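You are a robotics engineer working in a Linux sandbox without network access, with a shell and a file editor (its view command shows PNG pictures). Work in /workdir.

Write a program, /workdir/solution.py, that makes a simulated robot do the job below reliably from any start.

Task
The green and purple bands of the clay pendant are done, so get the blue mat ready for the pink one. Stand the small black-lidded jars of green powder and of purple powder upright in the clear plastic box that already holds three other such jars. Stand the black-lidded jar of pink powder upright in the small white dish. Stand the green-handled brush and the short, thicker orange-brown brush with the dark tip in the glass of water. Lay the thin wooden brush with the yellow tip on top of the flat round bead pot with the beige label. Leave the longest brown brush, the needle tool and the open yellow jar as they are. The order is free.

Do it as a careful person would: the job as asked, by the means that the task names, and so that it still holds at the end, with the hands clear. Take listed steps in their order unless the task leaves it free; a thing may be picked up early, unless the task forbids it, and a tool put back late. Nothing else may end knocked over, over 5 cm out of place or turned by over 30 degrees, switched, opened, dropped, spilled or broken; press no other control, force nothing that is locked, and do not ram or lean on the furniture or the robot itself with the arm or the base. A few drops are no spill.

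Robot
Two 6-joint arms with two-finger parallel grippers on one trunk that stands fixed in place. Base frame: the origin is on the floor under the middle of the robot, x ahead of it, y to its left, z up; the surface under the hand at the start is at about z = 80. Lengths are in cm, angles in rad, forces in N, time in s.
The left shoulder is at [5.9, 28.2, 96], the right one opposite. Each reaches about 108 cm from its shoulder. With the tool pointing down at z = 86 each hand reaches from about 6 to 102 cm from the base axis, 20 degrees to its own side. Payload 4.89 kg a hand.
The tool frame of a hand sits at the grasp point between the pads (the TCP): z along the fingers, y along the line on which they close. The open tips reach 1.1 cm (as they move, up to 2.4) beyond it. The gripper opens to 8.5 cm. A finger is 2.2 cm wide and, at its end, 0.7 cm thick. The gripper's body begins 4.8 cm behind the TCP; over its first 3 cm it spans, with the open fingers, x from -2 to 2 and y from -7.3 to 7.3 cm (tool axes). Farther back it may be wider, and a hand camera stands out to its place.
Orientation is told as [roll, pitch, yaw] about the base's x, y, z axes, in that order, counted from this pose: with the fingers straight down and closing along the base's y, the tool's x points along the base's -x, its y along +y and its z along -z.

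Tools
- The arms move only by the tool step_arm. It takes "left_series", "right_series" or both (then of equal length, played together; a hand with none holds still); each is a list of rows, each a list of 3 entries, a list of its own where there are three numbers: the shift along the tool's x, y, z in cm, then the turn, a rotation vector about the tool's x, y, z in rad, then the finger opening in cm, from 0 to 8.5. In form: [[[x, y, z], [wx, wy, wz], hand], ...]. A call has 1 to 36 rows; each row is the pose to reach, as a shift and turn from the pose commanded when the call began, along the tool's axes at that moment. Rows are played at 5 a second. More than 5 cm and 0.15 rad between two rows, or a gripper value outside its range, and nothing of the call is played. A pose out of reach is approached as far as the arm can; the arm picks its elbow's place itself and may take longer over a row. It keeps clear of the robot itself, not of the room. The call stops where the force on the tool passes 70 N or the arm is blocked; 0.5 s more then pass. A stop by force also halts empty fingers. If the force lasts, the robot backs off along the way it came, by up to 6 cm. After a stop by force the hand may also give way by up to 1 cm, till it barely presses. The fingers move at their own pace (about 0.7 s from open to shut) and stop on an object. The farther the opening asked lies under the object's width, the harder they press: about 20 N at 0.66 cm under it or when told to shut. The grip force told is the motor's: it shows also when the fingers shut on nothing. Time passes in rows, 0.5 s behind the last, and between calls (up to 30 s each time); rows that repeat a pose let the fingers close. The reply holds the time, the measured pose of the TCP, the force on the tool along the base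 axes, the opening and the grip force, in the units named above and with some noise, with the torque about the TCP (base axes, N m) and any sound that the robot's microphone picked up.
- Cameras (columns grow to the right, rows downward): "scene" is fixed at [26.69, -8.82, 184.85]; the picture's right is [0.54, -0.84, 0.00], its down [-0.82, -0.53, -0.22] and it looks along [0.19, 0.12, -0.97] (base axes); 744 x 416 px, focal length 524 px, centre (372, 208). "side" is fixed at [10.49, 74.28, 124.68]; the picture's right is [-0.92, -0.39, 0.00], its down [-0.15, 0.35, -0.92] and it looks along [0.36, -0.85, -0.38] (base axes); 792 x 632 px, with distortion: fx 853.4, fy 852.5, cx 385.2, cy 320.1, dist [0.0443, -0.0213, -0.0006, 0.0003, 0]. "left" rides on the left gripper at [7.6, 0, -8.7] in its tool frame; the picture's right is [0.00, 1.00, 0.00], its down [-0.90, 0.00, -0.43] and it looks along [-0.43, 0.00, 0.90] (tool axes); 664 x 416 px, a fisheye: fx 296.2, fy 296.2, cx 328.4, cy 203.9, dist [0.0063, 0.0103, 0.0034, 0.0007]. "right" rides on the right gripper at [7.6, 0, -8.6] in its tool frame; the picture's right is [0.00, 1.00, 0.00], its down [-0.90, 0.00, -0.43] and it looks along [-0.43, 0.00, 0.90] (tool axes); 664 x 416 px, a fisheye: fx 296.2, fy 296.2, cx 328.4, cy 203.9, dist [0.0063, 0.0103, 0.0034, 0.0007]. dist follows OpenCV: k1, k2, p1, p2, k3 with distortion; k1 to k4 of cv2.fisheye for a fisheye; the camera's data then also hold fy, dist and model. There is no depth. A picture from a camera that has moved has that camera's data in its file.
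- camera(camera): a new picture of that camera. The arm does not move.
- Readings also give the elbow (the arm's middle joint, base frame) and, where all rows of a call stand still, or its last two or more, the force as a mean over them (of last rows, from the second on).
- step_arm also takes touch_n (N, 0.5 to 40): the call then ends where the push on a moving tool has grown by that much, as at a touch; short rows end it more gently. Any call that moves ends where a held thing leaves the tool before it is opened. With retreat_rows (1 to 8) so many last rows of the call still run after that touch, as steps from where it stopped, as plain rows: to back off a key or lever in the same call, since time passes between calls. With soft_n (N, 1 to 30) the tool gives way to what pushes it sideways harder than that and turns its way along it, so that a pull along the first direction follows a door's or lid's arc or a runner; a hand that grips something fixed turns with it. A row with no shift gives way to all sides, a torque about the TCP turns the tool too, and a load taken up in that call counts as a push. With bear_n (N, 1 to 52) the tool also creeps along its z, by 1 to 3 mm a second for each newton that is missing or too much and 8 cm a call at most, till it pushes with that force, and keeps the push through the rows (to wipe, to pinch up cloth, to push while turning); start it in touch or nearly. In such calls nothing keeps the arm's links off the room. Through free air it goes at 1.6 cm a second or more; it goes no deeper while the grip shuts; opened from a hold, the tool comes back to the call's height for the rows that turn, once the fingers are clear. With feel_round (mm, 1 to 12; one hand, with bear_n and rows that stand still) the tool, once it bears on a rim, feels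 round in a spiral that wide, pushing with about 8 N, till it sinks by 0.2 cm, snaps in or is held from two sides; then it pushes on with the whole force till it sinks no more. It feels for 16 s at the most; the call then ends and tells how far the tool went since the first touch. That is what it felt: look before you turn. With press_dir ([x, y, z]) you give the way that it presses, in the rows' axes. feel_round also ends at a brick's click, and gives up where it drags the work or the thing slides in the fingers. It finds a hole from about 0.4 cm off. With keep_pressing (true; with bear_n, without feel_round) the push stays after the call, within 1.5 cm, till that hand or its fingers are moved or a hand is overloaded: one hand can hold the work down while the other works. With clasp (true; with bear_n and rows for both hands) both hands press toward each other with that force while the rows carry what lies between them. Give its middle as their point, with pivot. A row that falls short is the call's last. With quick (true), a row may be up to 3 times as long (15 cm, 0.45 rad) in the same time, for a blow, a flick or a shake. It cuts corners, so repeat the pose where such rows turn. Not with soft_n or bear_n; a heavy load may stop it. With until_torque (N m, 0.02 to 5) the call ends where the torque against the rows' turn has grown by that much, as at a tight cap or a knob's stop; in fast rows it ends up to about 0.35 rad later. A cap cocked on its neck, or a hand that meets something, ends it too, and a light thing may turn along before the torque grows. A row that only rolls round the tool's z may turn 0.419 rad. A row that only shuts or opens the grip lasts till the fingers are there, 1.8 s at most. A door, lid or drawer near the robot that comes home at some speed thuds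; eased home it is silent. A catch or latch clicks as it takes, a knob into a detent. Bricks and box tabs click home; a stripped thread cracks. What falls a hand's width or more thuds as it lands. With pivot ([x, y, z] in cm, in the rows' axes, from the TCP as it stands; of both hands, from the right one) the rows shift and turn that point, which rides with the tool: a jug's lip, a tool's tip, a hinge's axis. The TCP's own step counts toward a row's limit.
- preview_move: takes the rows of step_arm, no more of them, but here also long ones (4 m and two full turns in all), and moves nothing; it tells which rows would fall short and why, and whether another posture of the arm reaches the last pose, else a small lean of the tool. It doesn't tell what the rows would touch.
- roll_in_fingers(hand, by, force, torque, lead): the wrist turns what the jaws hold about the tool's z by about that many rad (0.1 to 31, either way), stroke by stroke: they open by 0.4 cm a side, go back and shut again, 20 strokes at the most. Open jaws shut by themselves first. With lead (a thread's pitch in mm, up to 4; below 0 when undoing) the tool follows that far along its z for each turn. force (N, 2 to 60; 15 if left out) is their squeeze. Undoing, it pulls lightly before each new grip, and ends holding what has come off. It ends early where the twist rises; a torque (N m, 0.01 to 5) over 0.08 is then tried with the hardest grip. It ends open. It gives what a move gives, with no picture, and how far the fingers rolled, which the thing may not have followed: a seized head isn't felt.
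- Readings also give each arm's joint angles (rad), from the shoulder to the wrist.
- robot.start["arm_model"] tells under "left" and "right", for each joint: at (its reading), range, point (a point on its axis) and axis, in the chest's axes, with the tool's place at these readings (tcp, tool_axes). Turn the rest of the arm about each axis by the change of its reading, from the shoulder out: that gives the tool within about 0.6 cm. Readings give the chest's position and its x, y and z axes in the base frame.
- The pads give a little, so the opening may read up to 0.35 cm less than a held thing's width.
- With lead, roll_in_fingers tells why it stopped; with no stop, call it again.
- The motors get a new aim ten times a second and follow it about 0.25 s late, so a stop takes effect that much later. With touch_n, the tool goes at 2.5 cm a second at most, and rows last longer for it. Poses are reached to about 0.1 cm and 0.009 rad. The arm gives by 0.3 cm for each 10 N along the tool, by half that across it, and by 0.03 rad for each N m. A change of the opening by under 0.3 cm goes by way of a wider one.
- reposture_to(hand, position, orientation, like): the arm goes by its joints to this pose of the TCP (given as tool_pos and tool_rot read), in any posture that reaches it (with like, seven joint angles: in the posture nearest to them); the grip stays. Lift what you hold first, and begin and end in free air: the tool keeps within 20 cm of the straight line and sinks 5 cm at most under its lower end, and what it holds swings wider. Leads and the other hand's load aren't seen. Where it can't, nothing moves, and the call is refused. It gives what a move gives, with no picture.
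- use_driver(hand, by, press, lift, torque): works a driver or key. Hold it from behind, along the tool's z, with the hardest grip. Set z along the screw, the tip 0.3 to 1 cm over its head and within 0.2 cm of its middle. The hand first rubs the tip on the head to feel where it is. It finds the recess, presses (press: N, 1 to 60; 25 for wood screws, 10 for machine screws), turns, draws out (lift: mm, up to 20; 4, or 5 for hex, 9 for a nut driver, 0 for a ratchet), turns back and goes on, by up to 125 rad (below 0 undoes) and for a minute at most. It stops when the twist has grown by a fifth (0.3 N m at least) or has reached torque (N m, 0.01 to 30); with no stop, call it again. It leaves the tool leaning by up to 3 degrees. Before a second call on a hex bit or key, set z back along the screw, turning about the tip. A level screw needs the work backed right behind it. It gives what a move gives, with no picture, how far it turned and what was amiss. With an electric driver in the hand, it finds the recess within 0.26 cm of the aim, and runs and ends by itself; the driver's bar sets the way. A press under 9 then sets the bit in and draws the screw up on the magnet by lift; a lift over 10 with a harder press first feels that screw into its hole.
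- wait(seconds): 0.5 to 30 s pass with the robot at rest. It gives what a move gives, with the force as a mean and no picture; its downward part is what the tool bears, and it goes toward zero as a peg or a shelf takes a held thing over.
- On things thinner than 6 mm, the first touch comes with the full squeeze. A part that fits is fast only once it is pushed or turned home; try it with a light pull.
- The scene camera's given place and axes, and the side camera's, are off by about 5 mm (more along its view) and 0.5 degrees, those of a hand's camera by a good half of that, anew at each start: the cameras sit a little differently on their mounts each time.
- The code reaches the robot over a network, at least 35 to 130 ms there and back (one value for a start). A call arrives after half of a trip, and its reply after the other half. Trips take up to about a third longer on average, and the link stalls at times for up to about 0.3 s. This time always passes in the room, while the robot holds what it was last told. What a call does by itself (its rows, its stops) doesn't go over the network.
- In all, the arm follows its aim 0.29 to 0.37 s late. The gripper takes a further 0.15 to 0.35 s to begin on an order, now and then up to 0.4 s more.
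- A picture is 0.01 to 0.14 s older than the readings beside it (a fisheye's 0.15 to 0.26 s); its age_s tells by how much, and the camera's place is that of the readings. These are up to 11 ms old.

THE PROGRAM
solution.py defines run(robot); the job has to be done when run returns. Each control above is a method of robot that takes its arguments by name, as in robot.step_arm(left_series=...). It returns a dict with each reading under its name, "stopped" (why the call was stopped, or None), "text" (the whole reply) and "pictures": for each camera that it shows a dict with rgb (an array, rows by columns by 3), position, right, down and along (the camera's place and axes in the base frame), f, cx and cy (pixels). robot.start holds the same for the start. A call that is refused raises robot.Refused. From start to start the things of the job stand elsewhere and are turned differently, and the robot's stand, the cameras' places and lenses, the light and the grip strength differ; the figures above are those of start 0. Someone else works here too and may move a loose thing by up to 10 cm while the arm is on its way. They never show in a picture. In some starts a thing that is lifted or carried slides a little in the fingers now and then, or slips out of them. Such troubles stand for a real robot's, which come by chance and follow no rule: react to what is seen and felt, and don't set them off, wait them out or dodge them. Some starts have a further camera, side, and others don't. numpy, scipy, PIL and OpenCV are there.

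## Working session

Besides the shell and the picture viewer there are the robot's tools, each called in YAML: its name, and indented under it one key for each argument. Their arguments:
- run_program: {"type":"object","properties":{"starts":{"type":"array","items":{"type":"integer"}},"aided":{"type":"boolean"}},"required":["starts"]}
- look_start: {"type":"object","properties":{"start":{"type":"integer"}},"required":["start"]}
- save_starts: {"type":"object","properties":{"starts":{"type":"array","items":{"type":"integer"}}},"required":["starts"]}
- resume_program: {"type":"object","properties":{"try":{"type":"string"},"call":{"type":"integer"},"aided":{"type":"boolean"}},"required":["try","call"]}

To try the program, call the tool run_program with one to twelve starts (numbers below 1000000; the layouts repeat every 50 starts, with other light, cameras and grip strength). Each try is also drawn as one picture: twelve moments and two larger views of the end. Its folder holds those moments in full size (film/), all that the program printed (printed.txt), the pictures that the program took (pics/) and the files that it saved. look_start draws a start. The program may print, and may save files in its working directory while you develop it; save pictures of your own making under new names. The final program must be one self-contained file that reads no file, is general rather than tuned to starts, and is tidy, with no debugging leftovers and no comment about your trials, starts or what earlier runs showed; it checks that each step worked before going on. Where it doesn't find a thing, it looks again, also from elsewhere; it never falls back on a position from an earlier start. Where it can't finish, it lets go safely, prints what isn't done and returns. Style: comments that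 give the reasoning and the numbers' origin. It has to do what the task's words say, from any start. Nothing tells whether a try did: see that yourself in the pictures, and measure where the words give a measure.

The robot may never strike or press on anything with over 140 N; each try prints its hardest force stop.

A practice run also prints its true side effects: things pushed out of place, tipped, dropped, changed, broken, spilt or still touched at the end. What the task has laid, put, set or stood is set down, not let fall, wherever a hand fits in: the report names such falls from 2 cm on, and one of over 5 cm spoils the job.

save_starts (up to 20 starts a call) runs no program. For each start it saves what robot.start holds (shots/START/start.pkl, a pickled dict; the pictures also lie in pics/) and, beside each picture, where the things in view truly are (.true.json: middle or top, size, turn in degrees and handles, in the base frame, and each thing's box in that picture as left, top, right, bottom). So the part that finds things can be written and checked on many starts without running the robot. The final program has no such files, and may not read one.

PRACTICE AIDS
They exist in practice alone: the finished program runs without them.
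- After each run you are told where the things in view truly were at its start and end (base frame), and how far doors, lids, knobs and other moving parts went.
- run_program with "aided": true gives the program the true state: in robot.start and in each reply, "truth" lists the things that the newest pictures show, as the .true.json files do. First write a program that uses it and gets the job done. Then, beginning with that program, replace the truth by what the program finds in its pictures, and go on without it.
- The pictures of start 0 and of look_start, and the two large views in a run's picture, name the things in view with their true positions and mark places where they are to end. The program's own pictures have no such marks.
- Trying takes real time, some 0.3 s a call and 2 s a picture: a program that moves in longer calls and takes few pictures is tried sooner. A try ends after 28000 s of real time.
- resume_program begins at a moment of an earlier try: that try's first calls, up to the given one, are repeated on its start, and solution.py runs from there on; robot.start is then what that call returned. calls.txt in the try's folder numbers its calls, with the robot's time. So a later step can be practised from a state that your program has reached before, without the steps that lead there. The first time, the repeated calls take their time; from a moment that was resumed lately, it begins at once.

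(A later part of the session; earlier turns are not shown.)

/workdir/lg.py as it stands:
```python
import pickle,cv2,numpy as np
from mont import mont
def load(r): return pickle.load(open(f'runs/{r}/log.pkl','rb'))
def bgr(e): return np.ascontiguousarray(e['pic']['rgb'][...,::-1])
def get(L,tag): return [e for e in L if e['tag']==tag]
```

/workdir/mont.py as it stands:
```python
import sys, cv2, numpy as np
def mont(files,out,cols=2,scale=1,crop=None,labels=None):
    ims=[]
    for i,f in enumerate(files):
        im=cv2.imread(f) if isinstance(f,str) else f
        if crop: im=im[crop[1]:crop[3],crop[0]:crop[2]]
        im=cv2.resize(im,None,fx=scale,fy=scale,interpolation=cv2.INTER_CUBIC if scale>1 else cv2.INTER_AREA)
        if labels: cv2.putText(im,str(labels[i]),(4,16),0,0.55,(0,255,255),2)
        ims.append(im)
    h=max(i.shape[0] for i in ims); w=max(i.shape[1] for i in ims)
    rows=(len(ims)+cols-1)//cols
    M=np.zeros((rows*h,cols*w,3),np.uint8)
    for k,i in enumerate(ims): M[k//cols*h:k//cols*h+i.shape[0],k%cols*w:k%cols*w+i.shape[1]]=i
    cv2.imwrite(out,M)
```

View /workdir/runs/022_start103/film.png

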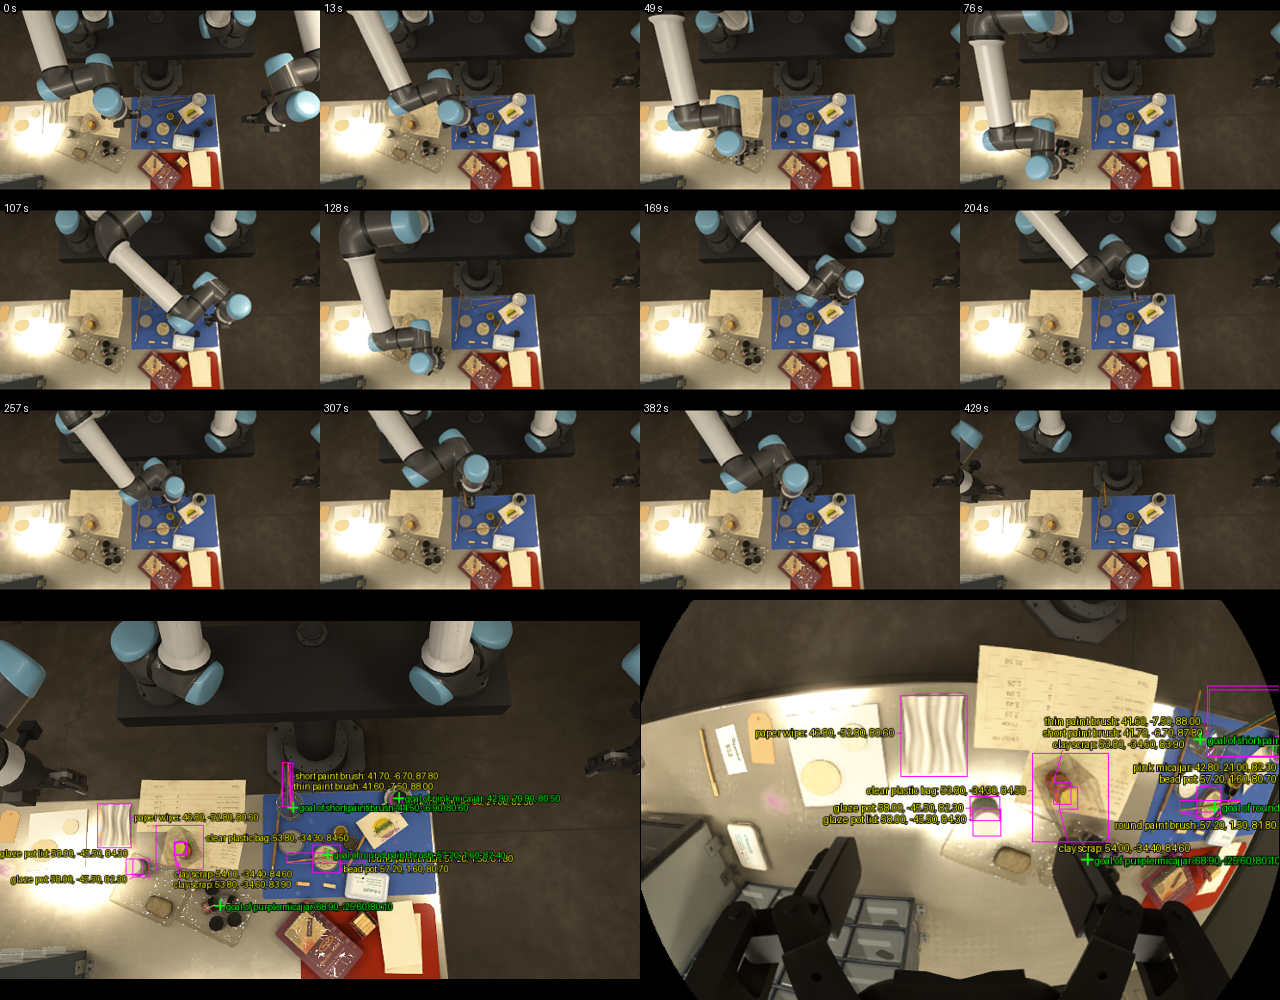

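run_program:
  starts: [101,102,104,105,107,108,110,111,113,114,116,117]
  aided: true

```text
start 101: the program ran to its end; ended at 432 s after 199 calls; force stops 0; side effects: none; picture: runs/023_start101/film.png
truly, at the start (base frame, cm): green mica jar middle [65.0, -8.0, 81.8], turned 35.0 degrees; clear pigment box top [73.9, -25.7, 80.1], turned -116.0 degrees; purple mica jar middle [60.3, 24.9, 81.8], turned 92.0 degrees; pink mica jar middle [65.5, 18.1, 81.8], turned 28.0 degrees; mixing dish top [51.2, 25.7, 80.5], turned -152.0 degrees; thin paint brush middle [52.4, 6.7, 80.4], turned -69.0 degrees; water cup top [49.5, -6.9, 80.6], turned -90.0 degrees; round paint brush middle [46.2, 6.5, 80.4], turned 92.0 degrees; bead pot middle [62.2, 1.6, 80.7], turned 67.0 degrees; short paint brush middle [49.2, 4.5, 80.4], turned -79.0 degrees; clay scrap middle [59.0, -34.4, 84.6], turned 168.0 degrees; clear plastic bag middle [58.8, -34.3, 84.5]; brush water glass middle [49.5, -6.8, 83.9], turned -90.0 degrees; clay scrap middle [58.8, -34.6, 83.9], turned -124.0 degrees; long paint brush middle [54.9, -10.8, 80.5], turned -7.0 degrees; clay scrap middle [59.2, -34.3, 83.2], turned -170.0 degrees
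truly, at the end (base frame, cm): green mica jar middle [77.0, -25.8, 81.8], turned 26.0 degrees; clear pigment box top [73.9, -25.6, 80.1], turned -116.0 degrees; purple mica jar middle [76.7, -21.5, 81.8], turned 141.0 degrees; pink mica jar middle [51.1, 25.8, 82.2], turned 28.0 degrees; mixing dish top [51.2, 25.7, 80.5], turned -152.0 degrees; thin paint brush middle [46.6, -7.5, 88.0], turned 3.0 degrees; water cup top [49.5, -6.9, 80.6], turned -90.0 degrees; round paint brush middle [62.2, 1.5, 81.8], turned 95.0 degrees; bead pot middle [62.2, 1.6, 80.7], turned 67.0 degrees; short paint brush middle [46.7, -6.8, 87.8], turned 1.0 degrees; paper wipe middle [51.8, -52.8, 80.6]; glaze pot lid middle [63.0, -45.5, 84.3], turned 166.0 degrees; clay scrap middle [59.0, -34.4, 84.6], turned 168.0 degrees; clear plastic bag middle [58.8, -34.3, 84.5]; round clay blank middle [51.8, -64.2, 80.7], turned -90.0 degrees; clay scrap middle [58.8, -34.6, 83.9], turned -124.0 degrees

start 102: the program ran to its end; ended at 407 s after 198 calls; force stops 0; side effects: none; picture: runs/023_start102/film.png
truly, at the start (base frame, cm): green mica jar middle [60.0, -8.0, 81.8], turned 35.0 degrees; clear pigment box top [68.9, -25.6, 80.1], turned -116.0 degrees; purple mica jar middle [55.3, 24.9, 81.8], turned 92.0 degrees; pink mica jar middle [60.5, 18.1, 81.8], turned 28.0 degrees; mixing dish top [45.6, 25.2, 80.5], turned -12.0 degrees; thin paint brush middle [47.4, 6.7, 80.4], turned -69.0 degrees; water cup top [44.5, -6.9, 80.6], turned -90.0 degrees; round paint brush middle [41.2, 6.5, 80.4], turned 92.0 degrees; bead pot middle [57.2, 1.6, 80.7], turned 67.0 degrees; short paint brush middle [44.2, 4.5, 80.4], turned -79.0 degrees; green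 mica jar lid middle [60.0, -8.0, 83.0], turned 35.0 degrees; brush water glass middle [44.5, -6.8, 83.9], turned -90.0 degrees; long paint brush middle [49.9, -10.8, 80.5], turned -7.0 degrees; glitter pot lid middle [52.9, -7.2, 80.9], turned -70.0 degrees; gold mica jar lid middle [63.8, -26.5, 83.0], turned -13.0 degrees; glitter pot middle [52.9, -7.2, 80.6], turned -70.0 degrees
truly, at the end (base frame, cm): green mica jar middle [72.3, -25.9, 81.8], turned 26.0 degrees; clear pigment box top [68.9, -25.6, 80.1], turned -116.0 degrees; purple mica jar middle [72.6, -21.7, 81.8], turned 157.0 degrees; pink mica jar middle [45.6, 25.1, 82.2], turned 28.0 degrees; mixing dish top [45.6, 25.2, 80.5], turned -12.0 degrees; thin paint brush middle [41.6, -6.3, 88.0], turned -1.0 degrees; water cup top [44.5, -6.9, 80.6], turned -90.0 degrees; round paint brush middle [57.1, 1.6, 81.8], turned 95.0 degrees; bead pot middle [57.2, 1.6, 80.7], turned 67.0 degrees; short paint brush middle [41.7, -6.9, 87.8], turned 0.0 degrees; glaze pot lid middle [58.0, -45.5, 84.3], turned 166.0 degrees; paper wipe middle [46.8, -52.8, 80.6]; clay scrap middle [54.0, -34.4, 84.6], turned 168.0 degrees; glaze pot middle [58.0, -45.5, 82.3], turned 166.0 degrees; clear plastic bag middle [53.8, -34.3, 84.5]; clay scrap middle [53.8, -34.6, 83.9], turned -124.0 degrees

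start 104: the program ran to its end; ended at 619 s after 292 calls; force stops 2, the hardest at 77 N; side effects: none; picture: runs/023_start104/film.png
truly, at the start (base frame, cm): green mica jar middle [60.0, -13.0, 81.8], turned 35.0 degrees; clear pigment box top [68.9, -30.6, 80.1], turned -116.0 degrees; purple mica jar middle [55.3, 19.9, 81.8], turned 92.0 degrees; pink mica jar middle [60.5, 13.1, 81.8], turned 28.0 degrees; mixing dish top [43.0, 17.7, 80.5], turned -90.0 degrees; thin paint brush middle [47.4, 1.7, 80.4], turned -69.0 degrees; water cup top [44.5, -11.9, 80.6], turned -90.0 degrees; round paint brush middle [41.2, 1.5, 80.4], turned 92.0 degrees; bead pot middle [57.2, -3.4, 80.7], turned 67.0 degrees; short paint brush middle [44.2, -0.5, 80.4], turned -79.0 degrees; gold mica jar lid middle [63.8, -31.5, 83.0], turned -13.0 degrees; silver mica jar lid middle [67.3, -27.1, 81.9], turned 163.0 degrees; green mica jar lid middle [60.0, -13.0, 83.0], turned 35.0 degrees; silver mica jar middle [66.9, -28.3, 81.9], turned 163.0 degrees; gold mica jar middle [63.8, -31.5, 81.8], turned -13.0 degrees; copper mica jar lid middle [67.7, -31.5, 81.9], turned -155.0 degrees
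truly, at the end (base frame, cm): green mica jar middle [72.1, -30.9, 81.8], turned 25.0 degrees; clear pigment box top [68.9, -30.6, 80.1], turned -116.0 degrees; purple mica jar middle [71.6, -26.3, 81.8], turned 142.0 degrees; pink mica jar middle [42.9, 17.8, 82.2], turned 28.0 degrees; mixing dish top [43.0, 17.7, 80.5], turned -90.0 degrees; thin paint brush middle [41.5, -12.5, 88.0], turned 1.0 degrees; water cup top [44.4, -11.9, 80.6], turned -93.0 degrees; round paint brush middle [57.3, -3.4, 81.8], turned 95.0 degrees; bead pot middle [57.2, -3.4, 80.7], turned 67.0 degrees; short paint brush middle [41.7, -11.9, 87.8], turned 1.0 degrees; glaze pot lid middle [58.0, -50.5, 84.3], turned 166.0 degrees; clay scrap middle [54.0, -39.4, 84.6], turned 168.0 degrees; clear plastic bag middle [53.8, -39.3, 84.5]; clay scrap middle [53.8, -39.6, 83.9], turned -124.0 degrees; clay scrap middle [54.2, -39.3, 83.2], turned -170.0 degrees; paper wipe middle [46.8, -57.8, 80.6]
Trouble: the short brush slipped out of the fingers.
Trouble: the short brush has to be laid in the open first, for a better grip.
Trouble: the short brush slipped out of the fingers.
Trouble: the short brush has to be laid in the open first, for a better grip.

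start 105: the program ran to its end; ended at 428 s after 199 calls; force stops 0; side effects: none; picture: runs/023_start105/film.png
truly, at the start (base frame, cm): green mica jar middle [60.0, -2.9, 81.8], turned 35.0 degrees; clear pigment box top [68.9, -20.6, 80.1], turned -116.0 degrees; purple mica jar middle [55.3, 29.9, 81.8], turned 92.0 degrees; pink mica jar middle [60.5, 23.1, 81.8], turned 28.0 degrees; mixing dish top [44.6, 30.7, 80.5], turned -32.0 degrees; thin paint brush middle [47.4, 11.7, 80.4], turned -69.0 degrees; water cup top [44.5, -1.9, 80.7], turned -90.0 degrees; round paint brush middle [41.2, 11.5, 80.4], turned 92.0 degrees; bead pot middle [57.2, 6.6, 80.7], turned 67.0 degrees; short paint brush middle [44.2, 9.5, 80.4], turned -79.0 degrees; purple mica jar lid middle [55.3, 29.9, 83.0], turned 92.0 degrees; pink mica jar lid middle [60.5, 23.1, 83.0], turned 28.0 degrees; mixing dish middle [44.6, 30.7, 81.5], turned -32.0 degrees; green mica jar lid middle [60.0, -2.9, 83.0], turned 35.0 degrees; brush water glass middle [44.5, -1.8, 83.9], turned -90.0 degrees; glitter pot lid middle [52.9, -2.1, 80.9], turned -70.0 degrees
truly, at the end (base frame, cm): green mica jar middle [72.4, -20.9, 81.8], turned 26.0 degrees; clear pigment box top [68.9, -20.6, 80.1], turned -116.0 degrees; purple mica jar middle [72.3, -16.8, 81.8], turned 156.0 degrees; pink mica jar middle [44.6, 30.8, 82.2], turned 28.0 degrees; mixing dish top [44.6, 30.7, 80.5], turned -32.0 degrees; thin paint brush middle [41.6, -1.2, 88.0], turned -1.0 degrees; water cup top [44.5, -1.9, 80.6], turned -90.0 degrees; round paint brush middle [57.2, 6.6, 81.8], turned 95.0 degrees; bead pot middle [57.2, 6.6, 80.7], turned 67.0 degrees; short paint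 brush middle [41.7, -1.9, 87.8], turned -3.0 degrees; paper wipe middle [46.8, -47.8, 80.6]; glaze pot lid middle [58.0, -40.5, 84.3], turned 166.0 degrees; round clay blank middle [46.8, -59.2, 80.7], turned -90.0 degrees; glaze pot middle [58.0, -40.5, 82.3], turned 166.0 degrees; baking tile middle [50.0, -62.5, 80.3], turned -87.0 degrees; oval clay ornament middle [52.8, -65.5, 80.7], turned -80.0 degrees

start 107: the program ran to its end; ended at 416 s after 199 calls; force stops 0; side effects: none; picture: runs/023_start107/film.png
truly, at the start (base frame, cm): green mica jar middle [55.0, -13.0, 81.8], turned 35.0 degrees; clear pigment box top [63.9, -30.6, 80.1], turned -116.0 degrees; purple mica jar middle [50.3, 19.9, 81.8], turned 92.0 degrees; pink mica jar middle [55.5, 13.1, 81.8], turned 28.0 degrees; mixing dish top [37.8, 16.0, 80.5], turned 178.0 degrees; thin paint brush middle [42.4, 1.7, 80.4], turned -69.0 degrees; water cup top [39.5, -11.9, 80.6], turned -90.0 degrees; round paint brush middle [36.2, 1.5, 80.4], turned 92.0 degrees; bead pot middle [52.2, -3.4, 80.7], turned 67.0 degrees; short paint brush middle [39.2, -0.5, 80.4], turned -79.0 degrees; copper mica jar middle [63.2, -32.6, 81.9], turned -155.0 degrees; copper mica jar lid middle [62.7, -31.5, 81.9], turned -155.0 degrees; gold mica jar lid middle [58.8, -31.5, 83.0], turned -13.0 degrees; clear plastic box middle [63.9, -30.6, 81.8], turned -116.0 degrees; clay block middle [62.8, -45.1, 80.8], turned -116.0 degrees; clay offcut middle [58.1, -35.8, 81.8], turned -116.0 degrees
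truly, at the end (base frame, cm): green mica jar middle [67.2, -30.2, 81.8], turned 25.0 degrees; clear pigment box top [63.9, -30.7, 80.1], turned -116.0 degrees; purple mica jar middle [66.4, -26.1, 81.8], turned 157.0 degrees; pink mica jar middle [37.8, 16.3, 82.2], turned 28.0 degrees; mixing dish top [37.8, 16.0, 80.5], turned 178.0 degrees; thin paint brush middle [37.0, -13.6, 88.1], turned 18.0 degrees; water cup top [39.5, -11.9, 80.6], turned -90.0 degrees; round paint brush middle [52.2, -3.4, 81.8], turned 95.0 degrees; bead pot middle [52.2, -3.4, 80.7], turned 67.0 degrees; short paint brush middle [36.7, -11.6, 87.8], turned 0.0 degrees; glaze pot lid middle [53.0, -50.5, 84.3], turned 166.0 degrees; clay scrap middle [49.0, -39.4, 84.6], turned 168.0 degrees; clear plastic bag middle [48.8, -39.3, 84.5]; clay scrap middle [48.8, -39.6, 83.9], turned -124.0 degrees; clay scrap middle [49.2, -39.3, 83.2], turned -170.0 degrees; glaze pot middle [53.0, -50.5, 82.3], turned 166.0 degrees

start 108: the program ran to its end; ended at 414 s after 197 calls; force stops 0; side effects: none; picture: runs/023_start108/film.png
truly, at the start (base frame, cm): green mica jar middle [55.0, -3.0, 81.8], turned 35.0 degrees; clear pigment box top [63.9, -20.6, 80.1], turned -116.0 degrees; purple mica jar middle [50.3, 29.9, 81.8], turned 92.0 degrees; pink mica jar middle [55.5, 23.1, 81.8], turned 28.0 degrees; mixing dish top [39.7, 30.5, 80.5], turned 164.0 degrees; thin paint brush middle [42.4, 11.7, 80.4], turned -69.0 degrees; water cup top [39.5, -1.9, 80.7], turned -90.0 degrees; round paint brush middle [36.2, 11.5, 80.4], turned 92.0 degrees; bead pot middle [52.2, 6.6, 80.7], turned 67.0 degrees; short paint brush middle [39.2, 9.5, 80.4], turned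 -79.0 degrees; purple mica jar lid middle [50.3, 29.9, 83.0], turned 92.0 degrees; pink mica jar lid middle [55.5, 23.1, 83.0], turned 28.0 degrees; gold mica jar lid middle [58.8, -21.5, 83.0], turned -13.0 degrees; mixing dish middle [39.7, 30.5, 81.5], turned 164.0 degrees; oval clay pendant middle [45.0, 22.3, 80.3], turned -60.0 degrees; clay scrap middle [49.0, -29.4, 84.6], turned 168.0 degrees
truly, at the end (base frame, cm): green mica jar middle [66.9, -20.7, 81.8], turned 25.0 degrees; clear pigment box top [63.9, -20.6, 80.1], turned -116.0 degrees; purple mica jar middle [66.4, -16.4, 81.8], turned 142.0 degrees; pink mica jar middle [39.8, 30.6, 82.2], turned 28.0 degrees; mixing dish top [39.7, 30.5, 80.5], turned 164.0 degrees; thin paint brush middle [36.6, -2.5, 88.0], turned 1.0 degrees; water cup top [39.5, -1.9, 80.6], turned -90.0 degrees; round paint brush middle [52.3, 6.5, 81.8], turned 95.0 degrees; bead pot middle [52.2, 6.6, 80.7], turned 67.0 degrees; short paint brush middle [36.7, -1.9, 87.8], turned 0.0 degrees; glaze pot lid middle [53.0, -40.5, 84.3], turned 166.0 degrees; paper wipe middle [41.8, -47.8, 80.6]; glaze pot middle [53.0, -40.5, 82.3], turned 166.0 degrees; round clay blank middle [41.8, -59.2, 80.7], turned -90.0 degrees; baking tile middle [45.0, -62.5, 80.3], turned -87.0 degrees; clay scrap middle [49.0, -29.4, 84.6], turned 168.0 degrees

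start 110: the program ran to its end; ended at 413 s after 198 calls; force stops 0; side effects: none; picture: runs/023_start110/film.png
truly, at the start (base frame, cm): green mica jar middle [60.0, -3.0, 81.8], turned 35.0 degrees; clear pigment box top [68.9, -20.6, 80.1], turned -116.0 degrees; purple mica jar middle [55.3, 29.9, 81.8], turned 92.0 degrees; pink mica jar middle [60.5, 23.1, 81.8], turned 28.0 degrees; mixing dish top [43.7, 31.2, 80.5], turned 178.0 degrees; thin paint brush middle [47.4, 11.7, 80.4], turned -69.0 degrees; water cup top [44.5, -1.9, 80.7], turned -90.0 degrees; round paint brush middle [41.2, 11.5, 80.4], turned 92.0 degrees; bead pot middle [57.2, 6.6, 80.7], turned 67.0 degrees; short paint brush middle [44.2, 9.5, 80.4], turned -79.0 degrees; gold mica jar lid middle [63.8, -21.5, 83.0], turned -13.0 degrees; clay scrap middle [54.0, -29.4, 84.6], turned 168.0 degrees; clear plastic bag middle [53.8, -29.3, 84.5]; green mica jar lid middle [60.0, -3.0, 83.0], turned 35.0 degrees; purple mica jar lid middle [55.3, 29.9, 83.0], turned 92.0 degrees; clay scrap middle [53.8, -29.6, 83.9], turned -124.0 degrees
truly, at the end (base frame, cm): green mica jar middle [72.2, -20.4, 81.8], turned 25.0 degrees; clear pigment box top [68.9, -20.6, 80.1], turned -116.0 degrees; purple mica jar middle [71.6, -16.2, 81.8], turned 171.0 degrees; pink mica jar middle [43.7, 31.3, 82.2], turned 28.0 degrees; mixing dish top [43.7, 31.2, 80.5], turned 178.0 degrees; thin paint brush middle [41.5, -2.5, 88.1], turned -4.0 degrees; water cup top [44.5, -1.9, 80.6], turned -90.0 degrees; round paint brush middle [57.1, 6.5, 81.8], turned 95.0 degrees; bead pot middle [57.2, 6.6, 80.7], turned 67.0 degrees; short paint brush middle [41.7, -1.6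, 87.8], turned 0.0 degrees; paper wipe middle [46.8, -47.8, 80.6]; glaze pot lid middle [58.0, -40.5, 84.3], turned 166.0 degrees; round clay blank middle [46.8, -59.2, 80.7], turned -90.0 degrees; glaze pot middle [58.0, -40.5, 82.3], turned 166.0 degrees; baking tile middle [50.0, -62.5, 80.3], turned -87.0 degrees; oval clay ornament middle [52.8, -65.5, 80.7], turned -80.0 degrees

start 111: the program ran to its end; ended at 407 s after 198 calls; force stops 0; side effects: none; picture: runs/023_start111/film.png
truly, at the start (base frame, cm): green mica jar middle [55.0, -3.0, 81.8], turned 35.0 degrees; clear pigment box top [63.9, -20.6, 80.1], turned -116.0 degrees; purple mica jar middle [50.3, 29.9, 81.8], turned 92.0 degrees; pink mica jar middle [55.5, 23.1, 81.8], turned 28.0 degrees; mixing dish top [39.8, 30.9, 80.5], turned -68.0 degrees; thin paint brush middle [42.4, 11.7, 80.4], turned -69.0 degrees; water cup top [39.5, -1.9, 80.7], turned -90.0 degrees; round paint brush middle [36.2, 11.5, 80.4], turned 92.0 degrees; bead pot middle [52.2, 6.6, 80.7], turned 67.0 degrees; short paint brush middle [39.2, 9.5, 80.4], turned -79.0 degrees; gold mica jar lid middle [58.8, -21.5, 83.0], turned -13.0 degrees; silver mica jar lid middle [62.3, -17.1, 81.9], turned 163.0 degrees; silver mica jar middle [61.9, -18.3, 81.9], turned 163.0 degrees; gold mica jar middle [58.8, -21.5, 81.8], turned -13.0 degrees; clay scrap middle [49.0, -29.4, 84.6], turned 168.0 degrees; green mica jar lid middle [55.0, -3.0, 83.0], turned 35.0 degrees
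truly, at the end (base frame, cm): green mica jar middle [67.0, -20.8, 81.8], turned 22.0 degrees; clear pigment box top [63.9, -20.6, 80.1], turned -116.0 degrees; purple mica jar middle [66.2, -16.6, 81.8], turned 141.0 degrees; pink mica jar middle [39.8, 30.8, 82.2], turned 28.0 degrees; mixing dish top [39.8, 30.9, 80.5], turned -68.0 degrees; thin paint brush middle [36.6, -1.4, 88.0], turned 1.0 degrees; water cup top [39.5, -1.9, 80.6], turned -90.0 degrees; round paint brush middle [52.3, 6.7, 81.8], turned 95.0 degrees; bead pot middle [52.2, 6.6, 80.7], turned 67.0 degrees; short paint brush middle [36.7, -2.0, 87.8], turned -1.0 degrees; glaze pot lid middle [53.0, -40.5, 84.3], turned 166.0 degrees; paper wipe middle [41.8, -47.8, 80.6]; glaze pot middle [53.0, -40.5, 82.3], turned 166.0 degrees; round clay blank middle [41.8, -59.2, 80.7], turned -90.0 degrees; baking tile middle [45.0, -62.5, 80.3], turned -87.0 degrees; clay scrap middle [49.0, -29.4, 84.6], turned 168.0 degrees

start 113: the program ran to its end; ended at 430 s after 200 calls; force stops 0; side effects: none; picture: runs/023_start113/film.png
truly, at the start (base frame, cm): green mica jar middle [65.0, -8.0, 81.8], turned 35.0 degrees; clear pigment box top [73.9, -25.7, 80.1], turned -116.0 degrees; purple mica jar middle [60.3, 24.9, 81.8], turned 92.0 degrees; pink mica jar middle [65.5, 18.1, 81.8], turned 28.0 degrees; mixing dish top [51.4, 25.4, 80.5], turned -19.0 degrees; thin paint brush middle [52.4, 6.7, 80.4], turned -69.0 degrees; water cup top [49.5, -6.9, 80.6], turned -90.0 degrees; round paint brush middle [46.2, 6.5, 80.4], turned 92.0 degrees; bead pot middle [62.2, 1.6, 80.7], turned 67.0 degrees; short paint brush middle [49.2, 4.5, 80.4], turned -79.0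 degrees; purple mica jar lid middle [60.3, 24.9, 83.0], turned 92.0 degrees; gold mica jar lid middle [68.8, -26.5, 83.0], turned -13.0 degrees; pink mica jar lid middle [65.5, 18.1, 83.0], turned 28.0 degrees; clay scrap middle [59.0, -34.4, 84.6], turned 168.0 degrees; clear plastic bag middle [58.8, -34.3, 84.5]; clay offcut middle [68.1, -30.8, 81.8], turned -116.0 degrees
truly, at the end (base frame, cm): green mica jar middle [77.0, -25.8, 81.8], turned 25.0 degrees; clear pigment box top [73.9, -25.7, 80.1], turned -116.0 degrees; purple mica jar middle [76.6, -21.5, 81.8], turned 141.0 degrees; pink mica jar middle [51.3, 25.4, 82.2], turned 28.0 degrees; mixing dish top [51.4, 25.4, 80.5], turned -19.0 degrees; thin paint brush middle [46.6, -7.5, 88.0], turned 3.0 degrees; water cup top [49.5, -6.9, 80.6], turned -90.0 degrees; round paint brush middle [62.2, 1.6, 81.8], turned 95.0 degrees; bead pot middle [62.2, 1.6, 80.7], turned 67.0 degrees; short paint brush middle [46.7, -6.7, 87.8], turned -1.0 degrees; paper wipe middle [51.8, -52.8, 80.6]; glaze pot lid middle [63.0, -45.5, 84.3], turned 166.0 degrees; clay scrap middle [59.0, -34.4, 84.6], turned 168.0 degrees; clear plastic bag middle [58.8, -34.3, 84.5]; clay scrap middle [58.8, -34.6, 83.9], turned -124.0 degrees; round clay blank middle [51.8, -64.2, 80.7], turned -90.0 degrees

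start 114: the program ran to its end; ended at 419 s after 198 calls; force stops 0; side effects: none; picture: runs/023_start114/film.png
truly, at the start (base frame, cm): green mica jar middle [65.0, -8.0, 81.8], turned 35.0 degrees; clear pigment box top [73.9, -25.7, 80.1], turned -116.0 degrees; purple mica jar middle [60.3, 24.9, 81.8], turned 92.0 degrees; pink mica jar middle [65.5, 18.1, 81.8], turned 28.0 degrees; mixing dish top [50.0, 24.9, 80.5], turned -177.0 degrees; thin paint brush middle [52.4, 6.7, 80.4], turned -69.0 degrees; water cup top [49.5, -6.9, 80.6], turned -90.0 degrees; round paint brush middle [46.2, 6.5, 80.4], turned 92.0 degrees; bead pot middle [62.2, 1.6, 80.7], turned 67.0 degrees; short paint brush middle [49.2, 4.5, 80.4], turned -79.0 degrees; purple mica jar lid middle [60.3, 24.9, 83.0], turned 92.0 degrees; mixing dish middle [50.0, 24.9, 81.5], turned -177.0 degrees; pink mica jar lid middle [65.5, 18.1, 83.0], turned 28.0 degrees; oval clay pendant middle [55.0, 17.3, 80.3], turned -60.0 degrees; paper scrap middle [53.7, 16.5, 80.3]; gold mica jar lid middle [68.8, -26.5, 83.0], turned -13.0 degrees
truly, at the end (base frame, cm): green mica jar middle [77.3, -25.8, 81.8], turned 25.0 degrees; clear pigment box top [73.9, -25.6, 80.1], turned -116.0 degrees; purple mica jar middle [77.0, -21.3, 81.8], turned 156.0 degrees; pink mica jar middle [49.8, 24.9, 82.2], turned 27.0 degrees; mixing dish top [50.0, 24.9, 80.5], turned -177.0 degrees; thin paint brush middle [46.6, -6.3, 88.0], turned -1.0 degrees; water cup top [49.5, -6.9, 80.6], turned -90.0 degrees; round paint brush middle [62.2, 1.7, 81.8], turned 95.0 degrees; bead pot middle [62.2, 1.6, 80.7], turned 67.0 degrees; short paint brush middle [46.7, -7.0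, 87.8], turned 1.0 degrees; paper wipe middle [51.8, -52.8, 80.6]; glaze pot lid middle [63.0, -45.5, 84.3], turned 166.0 degrees; clay scrap middle [59.0, -34.4, 84.6], turned 168.0 degrees; round clay blank middle [51.8, -64.2, 80.7], turned -90.0 degrees; clear plastic bag middle [58.8, -34.3, 84.5]; clay scrap middle [58.8, -34.6, 83.9], turned -124.0 degrees

start 116: the program ran to its end; ended at 421 s after 198 calls; force stops 0; side effects: none; picture: runs/023_start116/film.png
truly, at the start (base frame, cm): green mica jar middle [65.0, -8.0, 81.8], turned 35.0 degrees; clear pigment box top [73.9, -25.7, 80.1], turned -116.0 degrees; purple mica jar middle [60.3, 24.9, 81.8], turned 92.0 degrees; pink mica jar middle [65.5, 18.1, 81.8], turned 28.0 degrees; mixing dish top [51.1, 26.1, 80.5], turned 84.0 degrees; thin paint brush middle [52.4, 6.7, 80.4], turned -69.0 degrees; water cup top [49.5, -6.9, 80.7], turned -90.0 degrees; round paint brush middle [46.2, 6.5, 80.4], turned 92.0 degrees; bead pot middle [62.2, 1.6, 80.7], turned 67.0 degrees; short paint brush middle [49.2, 4.5, 80.4], turned -79.0 degrees; clay scrap middle [59.0, -34.4, 84.6], turned 168.0 degrees; clear plastic bag middle [58.8, -34.3, 84.5]; brush water glass middle [49.5, -6.8, 83.9], turned -90.0 degrees; clay scrap middle [58.8, -34.6, 83.9], turned -124.0 degrees; purple mica jar lid middle [60.3, 24.9, 83.0], turned 92.0 degrees; clay scrap middle [59.2, -34.3, 83.2], turned -170.0 degrees
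truly, at the end (base frame, cm): green mica jar middle [77.2, -25.8, 81.8], turned 25.0 degrees; clear pigment box top [73.9, -25.6, 80.1], turned -116.0 degrees; purple mica jar middle [77.0, -21.4, 81.8], turned 156.0 degrees; pink mica jar middle [51.0, 26.1, 82.2], turned 28.0 degrees; mixing dish top [51.1, 26.1, 80.5], turned 84.0 degrees; thin paint brush middle [46.6, -7.5, 88.0], turned 1.0 degrees; water cup top [49.5, -6.9, 80.6], turned -90.0 degrees; round paint brush middle [62.2, 1.6, 81.8], turned 95.0 degrees; bead pot middle [62.2, 1.6, 80.7], turned 67.0 degrees; short paint brush middle [46.7, -6.7, 87.8], turned 0.0 degrees; paper wipe middle [51.8, -52.8, 80.6]; glaze pot lid middle [63.0, -45.5, 84.3], turned 166.0 degrees; clay scrap middle [59.0, -34.4, 84.6], turned 168.0 degrees; clear plastic bag middle [58.8, -34.3, 84.5]; round clay blank middle [51.8, -64.2, 80.7], turned -90.0 degrees; clay scrap middle [58.8, -34.6, 83.9], turned -124.0 degrees

start 117: the program ran to its end; ended at 427 s after 198 calls; force stops 0; side effects: none; picture: runs/023_start117/film.png
truly, at the start (base frame, cm): green mica jar middle [60.0, -8.0, 81.8], turned 35.0 degrees; clear pigment box top [68.9, -25.6, 80.1], turned -116.0 degrees; purple mica jar middle [55.3, 24.9, 81.8], turned 92.0 degrees; pink mica jar middle [60.5, 18.1, 81.8], turned 28.0 degrees; mixing dish top [42.9, 22.7, 80.5], turned -92.0 degrees; thin paint brush middle [47.4, 6.7, 80.4], turned -69.0 degrees; water cup top [44.5, -6.9, 80.6], turned -90.0 degrees; round paint brush middle [41.2, 6.5, 80.4], turned 92.0 degrees; bead pot middle [57.2, 1.6, 80.7], turned 67.0 degrees; short paint brush middle [44.2, 4.5, 80.4], turned -79.0 degrees; purple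 mica jar lid middle [55.3, 24.9, 83.0], turned 92.0 degrees; pink mica jar lid middle [60.5, 18.1, 83.0], turned 28.0 degrees; mixing dish middle [42.9, 22.7, 81.5], turned -92.0 degrees; green mica jar lid middle [60.0, -8.0, 83.0], turned 35.0 degrees; oval clay pendant middle [50.0, 17.3, 80.3], turned -60.0 degrees; paper scrap middle [48.7, 16.5, 80.3]
truly, at the end (base frame, cm): green mica jar middle [72.1, -25.8, 81.8], turned 25.0 degrees; clear pigment box top [68.9, -25.7, 80.1], turned -116.0 degrees; purple mica jar middle [71.7, -21.4, 81.8], turned 141.0 degrees; pink mica jar middle [42.9, 22.7, 82.2], turned 28.0 degrees; mixing dish top [42.9, 22.7, 80.5], turned -92.0 degrees; thin paint brush middle [41.6, -7.3, 88.0], turned -2.0 degrees; water cup top [44.5, -6.9, 80.6], turned -90.0 degrees; round paint brush middle [57.2, 1.6, 81.8], turned 95.0 degrees; bead pot middle [57.2, 1.6, 80.7], turned 67.0 degrees; short paint brush middle [41.7, -6.7, 87.8], turned 0.0 degrees; glaze pot lid middle [58.0, -45.5, 84.3], turned 166.0 degrees; paper wipe middle [46.8, -52.8, 80.6]; clay scrap middle [54.0, -34.4, 84.6], turned 168.0 degrees; glaze pot middle [58.0, -45.5, 82.3], turned 166.0 degrees; clear plastic bag middle [53.8, -34.3, 84.5]; clay scrap middle [53.8, -34.6, 83.9], turned -124.0 degrees
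```

```bash
cd /workdir && grep -A2000 -m1 "> persist \[ short brush\]" runs/023_start104/trace.txt | grep -v "read_stick\|straighten \|= rings\|= find_round\|^ *view" | sed 's/^ *//' | cut -c1-150 | awk '/^#/ && !/TOUCH|force|left the|stop/ {n++; last=$0; next} {if(last) print last; last=""; print}' | head -70
```

```text
> persist [ short brush]
> take_brush [ short brush]
#116 r t 234.4 [43.81, 2.05, 90.78] [ -0. -80.] w 5.01 F [0.0, 0.5, 0.7]   
= find_brush_again [[v33] short brush Stick(c=[44.22 -0.55 80.4 ] tip=[45.92 -9.28 80.4 ] yaw=-79.0 el=0 )] -> Stick(c=[44.3  -0.94 80.4 ] tip=[45.99 
= grip_point [ v33 short brush [10 13]] -> 11.50 (0.0s)
#119 r t 240.1 [43.74, 1.5, 83.28] [ -0. -79.] w 1.85 F [0.6, -0.1, -0.5] 5  
#120 r t 241.8 [43.77, 1.52, 82.52] [ -0. -79.] w 1.85 F [-0.2, -0.4, 0.9] 4  6 : TOUCH 
#122 r t 245.4 [44.93, 3.39, 84.06] [ -0. -79.] w 0.6 F [0.2, 0.4, 0.0]   
TRUTH short paint brush [45.3  1.4 82. ] yaw -79.0 tilt 1
> into_glass [ short brush False]
= glass_pose [ [ 44.58 -11.74  87.7 ]] -> [0 [ 45.88 -11.74  80.8 ]] (0.0s)
#123 r t 246.9 [44.83, 3.28, 91.66] [  0. -79.] w 0.0 F [0.3, -0.7, 0.3]   
TRUTH short paint brush [44.9  4.  80.4] yaw -75.0 tilt 45
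! into_glass Trouble('the short brush slipped out of the fingers')
> let_go []
#124 r t 247.7 [44.85, 3.29, 91.66] [  0. -79.] w 0.0 F [-0.4, 0.1, -0.1]   1 : the held thing left the tool 
! let_go Trouble('stopped in row 1 (right hand): the held thing left the tool; the commanded pose is now the measured one')
> let_go []
#125 r t 248.7 [44.84, 3.27, 93.13] [  0. -79.] w 0.0 F [-0.2, -0.2, 0.6]   
> search [ short brush [44.83  3.28 80.1 ]]
#131 r t 259.2 [44.8, 2.95, 96.01] [-8. 85.] w 8.53 F [-0.4, 0.3, 0.4]   
> take_brush [ short brush]
#134 r t 268.4 [44.48, 6.35, 90.73] [  0. -76.] w 5.05 F [-0.7, 0.2, 0.5]   
= find_brush_again [[v37] short brush Stick(c=[45.    3.76 80.4 ] tip=[47.25 -4.85 80.4 ] yaw=-75.4 el=0 )] -> Stick(c=[45.1   3.58 80.4 ] tip=[47.35 
= grip_point [ v37 short brush [10 13]] -> 1.50 (0.0s)
#137 r t 274.1 [47.02, -3.59, 83.12] [ -0. -75.] w 1.83 F [1.0, -0.1, -0.6] 5  
#138 r t 275.7 [47.06, -3.56, 82.52] [ -0. -75.] w 1.83 F [-0.9, -0.7, -0.5] 4  5 : TOUCH 
#139 r t 277.8 [47.06, -3.56, 82.55] [ -0. -75.] w 0.5 F [0.1, -1.0, -0.2]   
! take_brush Trouble('the short brush has to be laid in the open first, for a better grip')
> let_go []
#140 r t 279.5 [47.1, -3.58, 93.26] [  0. -75.] w 0.5 F [0.0, -0.2, -0.6]   
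TRUTH short paint brush [45.   4.  91.2] yaw -75.0 tilt 46
#141 r t 280.8 [45.49, -7.79, 91.69] [ -0. -79.] w 0.5 F [0.8, -0.6, 0.7]   
TRUTH short paint brush [44.  -0.1 89.6] yaw -79.0 tilt 46
#142 r t 282.0 [46.25, -7.12, 89.94] [ -0. -79.] w 0.5 F [-0.2, 0.9, 4.9]   3 : the force on the tool passed its limit at 77 N (the readings are from 
TRUTH short paint brush [44.8  0.5 87.8] yaw -79.0 tilt 44
TRUTH brush water glass [ 44.8 -11.6  84.2] yaw -90.0 tilt 7
! let_go Trouble('stopped in row 3 (right hand): the force on the tool passed its limit at 77 N (the readings are from after the stop); the commanded 
> let_go []
#143 r t 283.3 [46.27, -7.15, 93.09] [ -0. -79.] w 0.5 F [-0.8, 0.2, 0.5]   
TRUTH short paint brush [44.7  0.5 90.9] yaw -79.0 tilt 46
TRUTH brush water glass [ 44.4 -11.8  83.9] yaw -92.0 tilt 0
#144 r t 284.4 [45.64, -7.85, 91.52] [ -0. -79.] w 0.5 F [-0.5, -0.1, 0.2]   
TRUTH short paint brush [44.1 -0.2 89.4] yaw -79.0 tilt 46
#145 r t 285.7 [46.19, -7.16, 89.93] [ -0. -79.] w 0.5 F [-0.9, 1.7, 5.0]   3 : the force on the tool passed its limit at 73 N (the readings are from 
TRUTH short paint brush [44.7  0.5 87.8] yaw -79.0 tilt 44
TRUTH brush water glass [ 44.7 -11.5  84.2] yaw -92.0 tilt 7
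! let_go Trouble('stopped in row 3 (right hand): the force on the tool passed its limit at 73 N (the readings are from after the stop); the commanded 
> inspect [ glass [short brush pink jar yellow-tipped brush green jar purple jar]]
> search [ glass [ 44.58 -11.74  87.7 ]]
#146 r t 286.8 [46.15, -7.26, 91.44] [ -0. -79.] w 0.5 F [0.1, 0.1, -0.8]   
TRUTH short paint brush [44.6  0.4 89.3] yaw -79.0 tilt 46
TRUTH brush water glass [ 44.4 -11.9  83.9] yaw -93.0 tilt 0
#147 r t 288.5 [45.58, -13.27, 96.17] [ -0. -60.] w 0.5 F [-0.2, 0.4, 0.2]   
TRUTH short paint brush [41.7 -6.5 94. ] yaw -60.0 tilt 46
#149 r t 292.4 [46.31, -10.87, 96.14] [-0. 25.] w 0.5 F [-0.2, 0.4, 0.5]   
TRUTH short paint brush [ 39.2 -14.2  94. ] yaw 25.0 tilt 45
#151 r t 296.4 [43.91, -10.03, 96.14] [  0. 110.] w 0.5 F [0.5, -0.1, -0.2]   
TRUTH short paint brush [ 46.6 -17.4  94. ] yaw 110.0 tilt 46
= find_standing [[v38 v39 v40] [ 44.44 -11.86  87.7 ] short brush] -> None (0.5s)
= in_place [ short brush] -> False (0.5s)
> search [ glass [ 44.44 -11.86  87.7 ]]
#153 r t 299.8 [45.48, -10.16, 96.08] [ 0. 60.] w 0.5 F [-0.2, 0.4, -0.2]   
TRUTH short paint brush [ 41.6 -17.   94. ] yaw 61.0 tilt 45
#155 r t 303.8 [46.08, -12.68, 96.05] [  0. -25.] w 0.5 F [0.1, -0.6, -0.8]   
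TRUTH short paint brush [39.  -9.4 94. ] yaw -25.0 tilt 45
#157 r t 307.7 [43.82, -13.7, 96.16] [   0. -110.] w 0.5 F [0.8, -0.9, 0.3]   
TRUTH short paint brush [46.5 -6.3 94. ] yaw -110.0 tilt 45
= find_standing [[v41 v42 v43] [ 44.43 -11.85  87.7 ] short brush] -> None (0.6s)
= in_place [ short brush] -> False (0.6s)
```

```bash
cd /workdir && grep -A2000 -m1 "^ *#157 " runs/023_start104/trace.txt | grep -v "read_stick\|straighten \|= rings\|= find_round\|^ *view\|find_standing\|TRUTH" | sed 's/^ *//' | cut -c1-130 | awk '/^#/ && !/TOUCH|force|left the|stop/ {n++; last=$0; next} {if(last) print last; last=""; print}' | sed -n 4,48p; cat dev.py; python - <<'Q'
import pickle,cv2,numpy as np
L=pickle.load(open('/workdir/runs/023_start104/log.pkl','rb'))
a=np.hstack([L[33]['pic']['rgb'],L[37]['pic']['rgb']]); cv2.imwrite('/tmp/a.png',a[...,::-1])
Q
```

```text
#163 r t 318.5 [47.24, -1.55, 96.1] [ 0. 85.] w 0.5 F [-0.3, 0.2, -0.6]   
= find_propped [[v44 v45 v46] short brush [47.06 -3.56 80.1 ] 15 dict_values([<<run_path>.Stick object at 0x7fc099b50fb0>, <<run_p
#175 r t 345.6 [54.11, 13.74, 96.02] [ 0. 60.] w 0.5 F [0.8, 0.6, 0.7]   
= find_propped [[v47 v48 v49 v50 v51 v52] short brush [53.2  2.4 80.1] [22.6 31. ] dict_values([<<run_path>.Stick object at 0x7fc0
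> take_brush [ short brush]
#177 r t 376.6 [57.65, -7.28, 91.94] [-0. 96.] w 4.97 F [-0.4, 0.0, -0.5]   heard: thud
! take_brush Trouble('the short brush slipped out of the fingers')
> let_go []
#178 r t 377.7 [57.5, -7.23, 93.06] [ 0. 96.] w 4.97 F [-0.2, 0.1, -0.3]   
> search [ short brush [57.65 -7.28 80.1 ]]
#184 r t 388.4 [57.65, -6.99, 96.13] [ -8. -85.] w 8.51 F [0.4, -1.0, -0.5]   
> take_brush [ short brush]
#187 r t 396.6 [47.22, 4.94, 90.71] [ 0. 48.] w 5.03 F [0.0, -0.3, -0.7]   
= find_brush_again [[v56] short brush Stick(c=[49.    6.81 80.4 ] tip=[54.93 13.44 80.4 ] yaw=48.2 el=-0 )] -> Stick(c=[49.29  7.0
= grip_point [ v56 short brush [10 13]] -> 16.00 (0.1s)
#190 r t 401.9 [44.69, 1.74, 83.17] [-0. 50.] w 1.86 F [0.7, -0.1, -0.3] 5  
#191 r t 403.6 [44.71, 1.67, 82.54] [-0. 50.] w 1.86 F [-0.7, -0.4, 1.1] 4  6 : TOUCH 
#192 r t 405.7 [44.71, 1.67, 82.54] [-0. 50.] w 0.53 F [0.2, 0.1, -0.6]   
! take_brush Trouble('the short brush has to be laid in the open first, for a better grip')
> let_go []
#196 r t 416.1 [42.79, 6.42, 83.78] [ -0. -79.] w 0.48 F [0.2, -0.3, -0.8] 3  
#197 r t 418.3 [42.95, 6.41, 82.52] [  0. -79.] w 0.48 F [0.0, 0.3, 0.6] 2.5  8 : TOUCH 
#199 r t 421.9 [42.96, 6.6, 93.08] [ -0. -79.] w 1.48 F [0.5, 0.0, 0.1]   
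> search [ short brush [44.71  1.67 80.1 ]]
#205 r t 432.8 [44.84, 1.34, 96.11] [ -8. 110.] w 8.53 F [-0.1, 0.2, 0.4]   
> take_brush [ short brush]
#209 r t 443.7 [43.75, 2.24, 90.72] [  0. -79.] w 5.03 F [0.5, 0.2, -0.2]   
= find_brush_again [[v60] short brush Stick(c=[44.24 -0.48 80.4 ] tip=[46.   -9.21 80.4 ] yaw=-78.6 el=0 )] -> Stick(c=[44.24 -0.4
= grip_point [ v60 short brush [10 13]] -> 11.50 (0.1s)
#212 r t 448.7 [43.67, 2.14, 83.35] [ -0. -79.] w 1.85 F [0.4, -0.8, 0.1] 5  
#213 r t 450.4 [43.74, 2.07, 82.54] [ -0. -79.] w 1.85 F [-0.7, 0.3, 0.9] 4  6 : TOUCH 
#215 r t 454.2 [44.58, 3.37, 84.05] [  0. -79.] w 0.59 F [1.1, 0.7, -0.5]   
> into_glass [ short brush False]
= glass_pose [ [ 44.43 -11.85  87.7 ]] -> [0 [ 45.73 -11.85  80.8 ]] (0.1s)
#218 l t 464.7 [41.34, 6.71, 111.77] [-42. -90.] w 8.53 F [0.6, 0.7, 0.7]   
= check_ring [ glass False] -> [ 44.37 -11.83  87.7 ] (0.1s)
#221 r t 468.1 [41.71, -11.81, 101.5] [66. -0.] w 0.59 F [-1.0, -0.8, 0.0]   
= tip_in_hand [ v63] -> [  2.5   -0.01 -11.46] (0.0s)
#224 r t 473.5 [43.22, -11.83, 93.41] [66. -0.] w 0.59 F [-0.5, -0.1, -0.1] 2  
#225 r t 475.8 [43.09, -11.86, 92.03] [66.  1.] w 0.59 F [0.3, -0.9, 0.4] 2  9 : TOUCH 
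= glass_moved [v61 v64 [ 44.37 -11.83  87.7 ]] -> False (0.0s)
#231 r t 489.1 [48.63, -11.8, 103.22] [-0.  0.] w 2.47 F [-0.1, 0.0, 0.4]   
> inspect [ glass [short brush pink jar yellow-tipped brush green jar purple jar]]
> search [ glass [ 44.37 -11.83  87.7 ]]
#236 r t 500.2 [45.26, -9.44, 102.07] [  -8. -110.] w 8.48 F [0.7, -0.2, -0.3]   
import glob,pickle,sys,time
for f in sorted(glob.glob('/workdir/src/[1-4]*.py')): exec(compile(open(f).read(),f,'exec'))
from mont import mont
from lg import load,get,bgr
def V(e,mount=None):
    c=e['cam']; t=e['tag']
    if 'w' in e: w=e['w']
    elif c in('scene','side'): w=None
    elif c=='left' or t in('survey','box'): w=8.5
    elif 'jar' in t: w=3.6 if ('goal' in t or 'held' in t) else 4.4 if 'done' in t else 5.5
    else: w=1.6 if t.startswith(('over ','near ')) else 2 if t.startswith(('done','final')) else 0.5
    return View(e['pic'],w,mount,w==3.6)
def u8(rgb): return np.ascontiguousarray(np.clip(rgb,0,255).astype(np.uint8)[...,::-1])
def TP(e,n): t=e['truth'][n]; return np.array(t.get('centre',t.get('top')))
def survey(r):
    L=load(r); M=TP(L[0],'bead pot')+[-3.7,5.7,0]
    vs={'left':[V(e) for e in get(L,'lsurvey')],'right':[V(e) for e in get(L,'survey')]}
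    m={h:calibrate(vs[h],M) for h in vs}
    return L,M,vs,m
def fused(views,grid,z):
    c=[v.colours(grid.points(z)) for v in views]
    a=np.stack([np.where(s[...,None],r,np.nan) for r,s in c])
    import warnings
    with warnings.catch_warnings():
        warnings.simplefilter('ignore'); return np.nan_to_num(np.nanmedian(a,0))
import os
def csurvey(r):
    f=f'/workdir/v/{r}.mount'
    if os.path.exists(f):
        m=pickle.load(open(f,'rb')); L=load(r); M=TP(L[0],'bead pot')+[-3.7,5.7,0]
        return L,M,{'left':[V(e,m['left']) for e in get(L,'lsurvey')],'right':[V(e,m['right']) for e in get(L,'survey')]},m
    x=survey(r); pickle.dump(x[3],open(f,'wb')); return x
np.set_printoptions(precision=2,suppress=True,linewidth=200)

def W(e,mount=None): return View(e['pic'],e.get('w'),e.get('mount') if mount is None else mount,{False:None,True:0.0}.get(e.get('jar'),e.get('jar')) if isinstance(e.get('jar'),bool) else e.get('jar'))
def T3(L,i,n):
    T=L[i]['truth']; t=T.get(n) or T.get(n+' top'); return np.array(t.get('centre',t.get('top')))
def trace(r): return open(f'runs/{r}/trace.txt').read().split('\n')
def loadm(r):
    L=load(r); m=[e['mount'] for e in L if e['cam']=='right'][-1]
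    return L,[W(e,m if e['cam']=='right' else None) for e in L]
```

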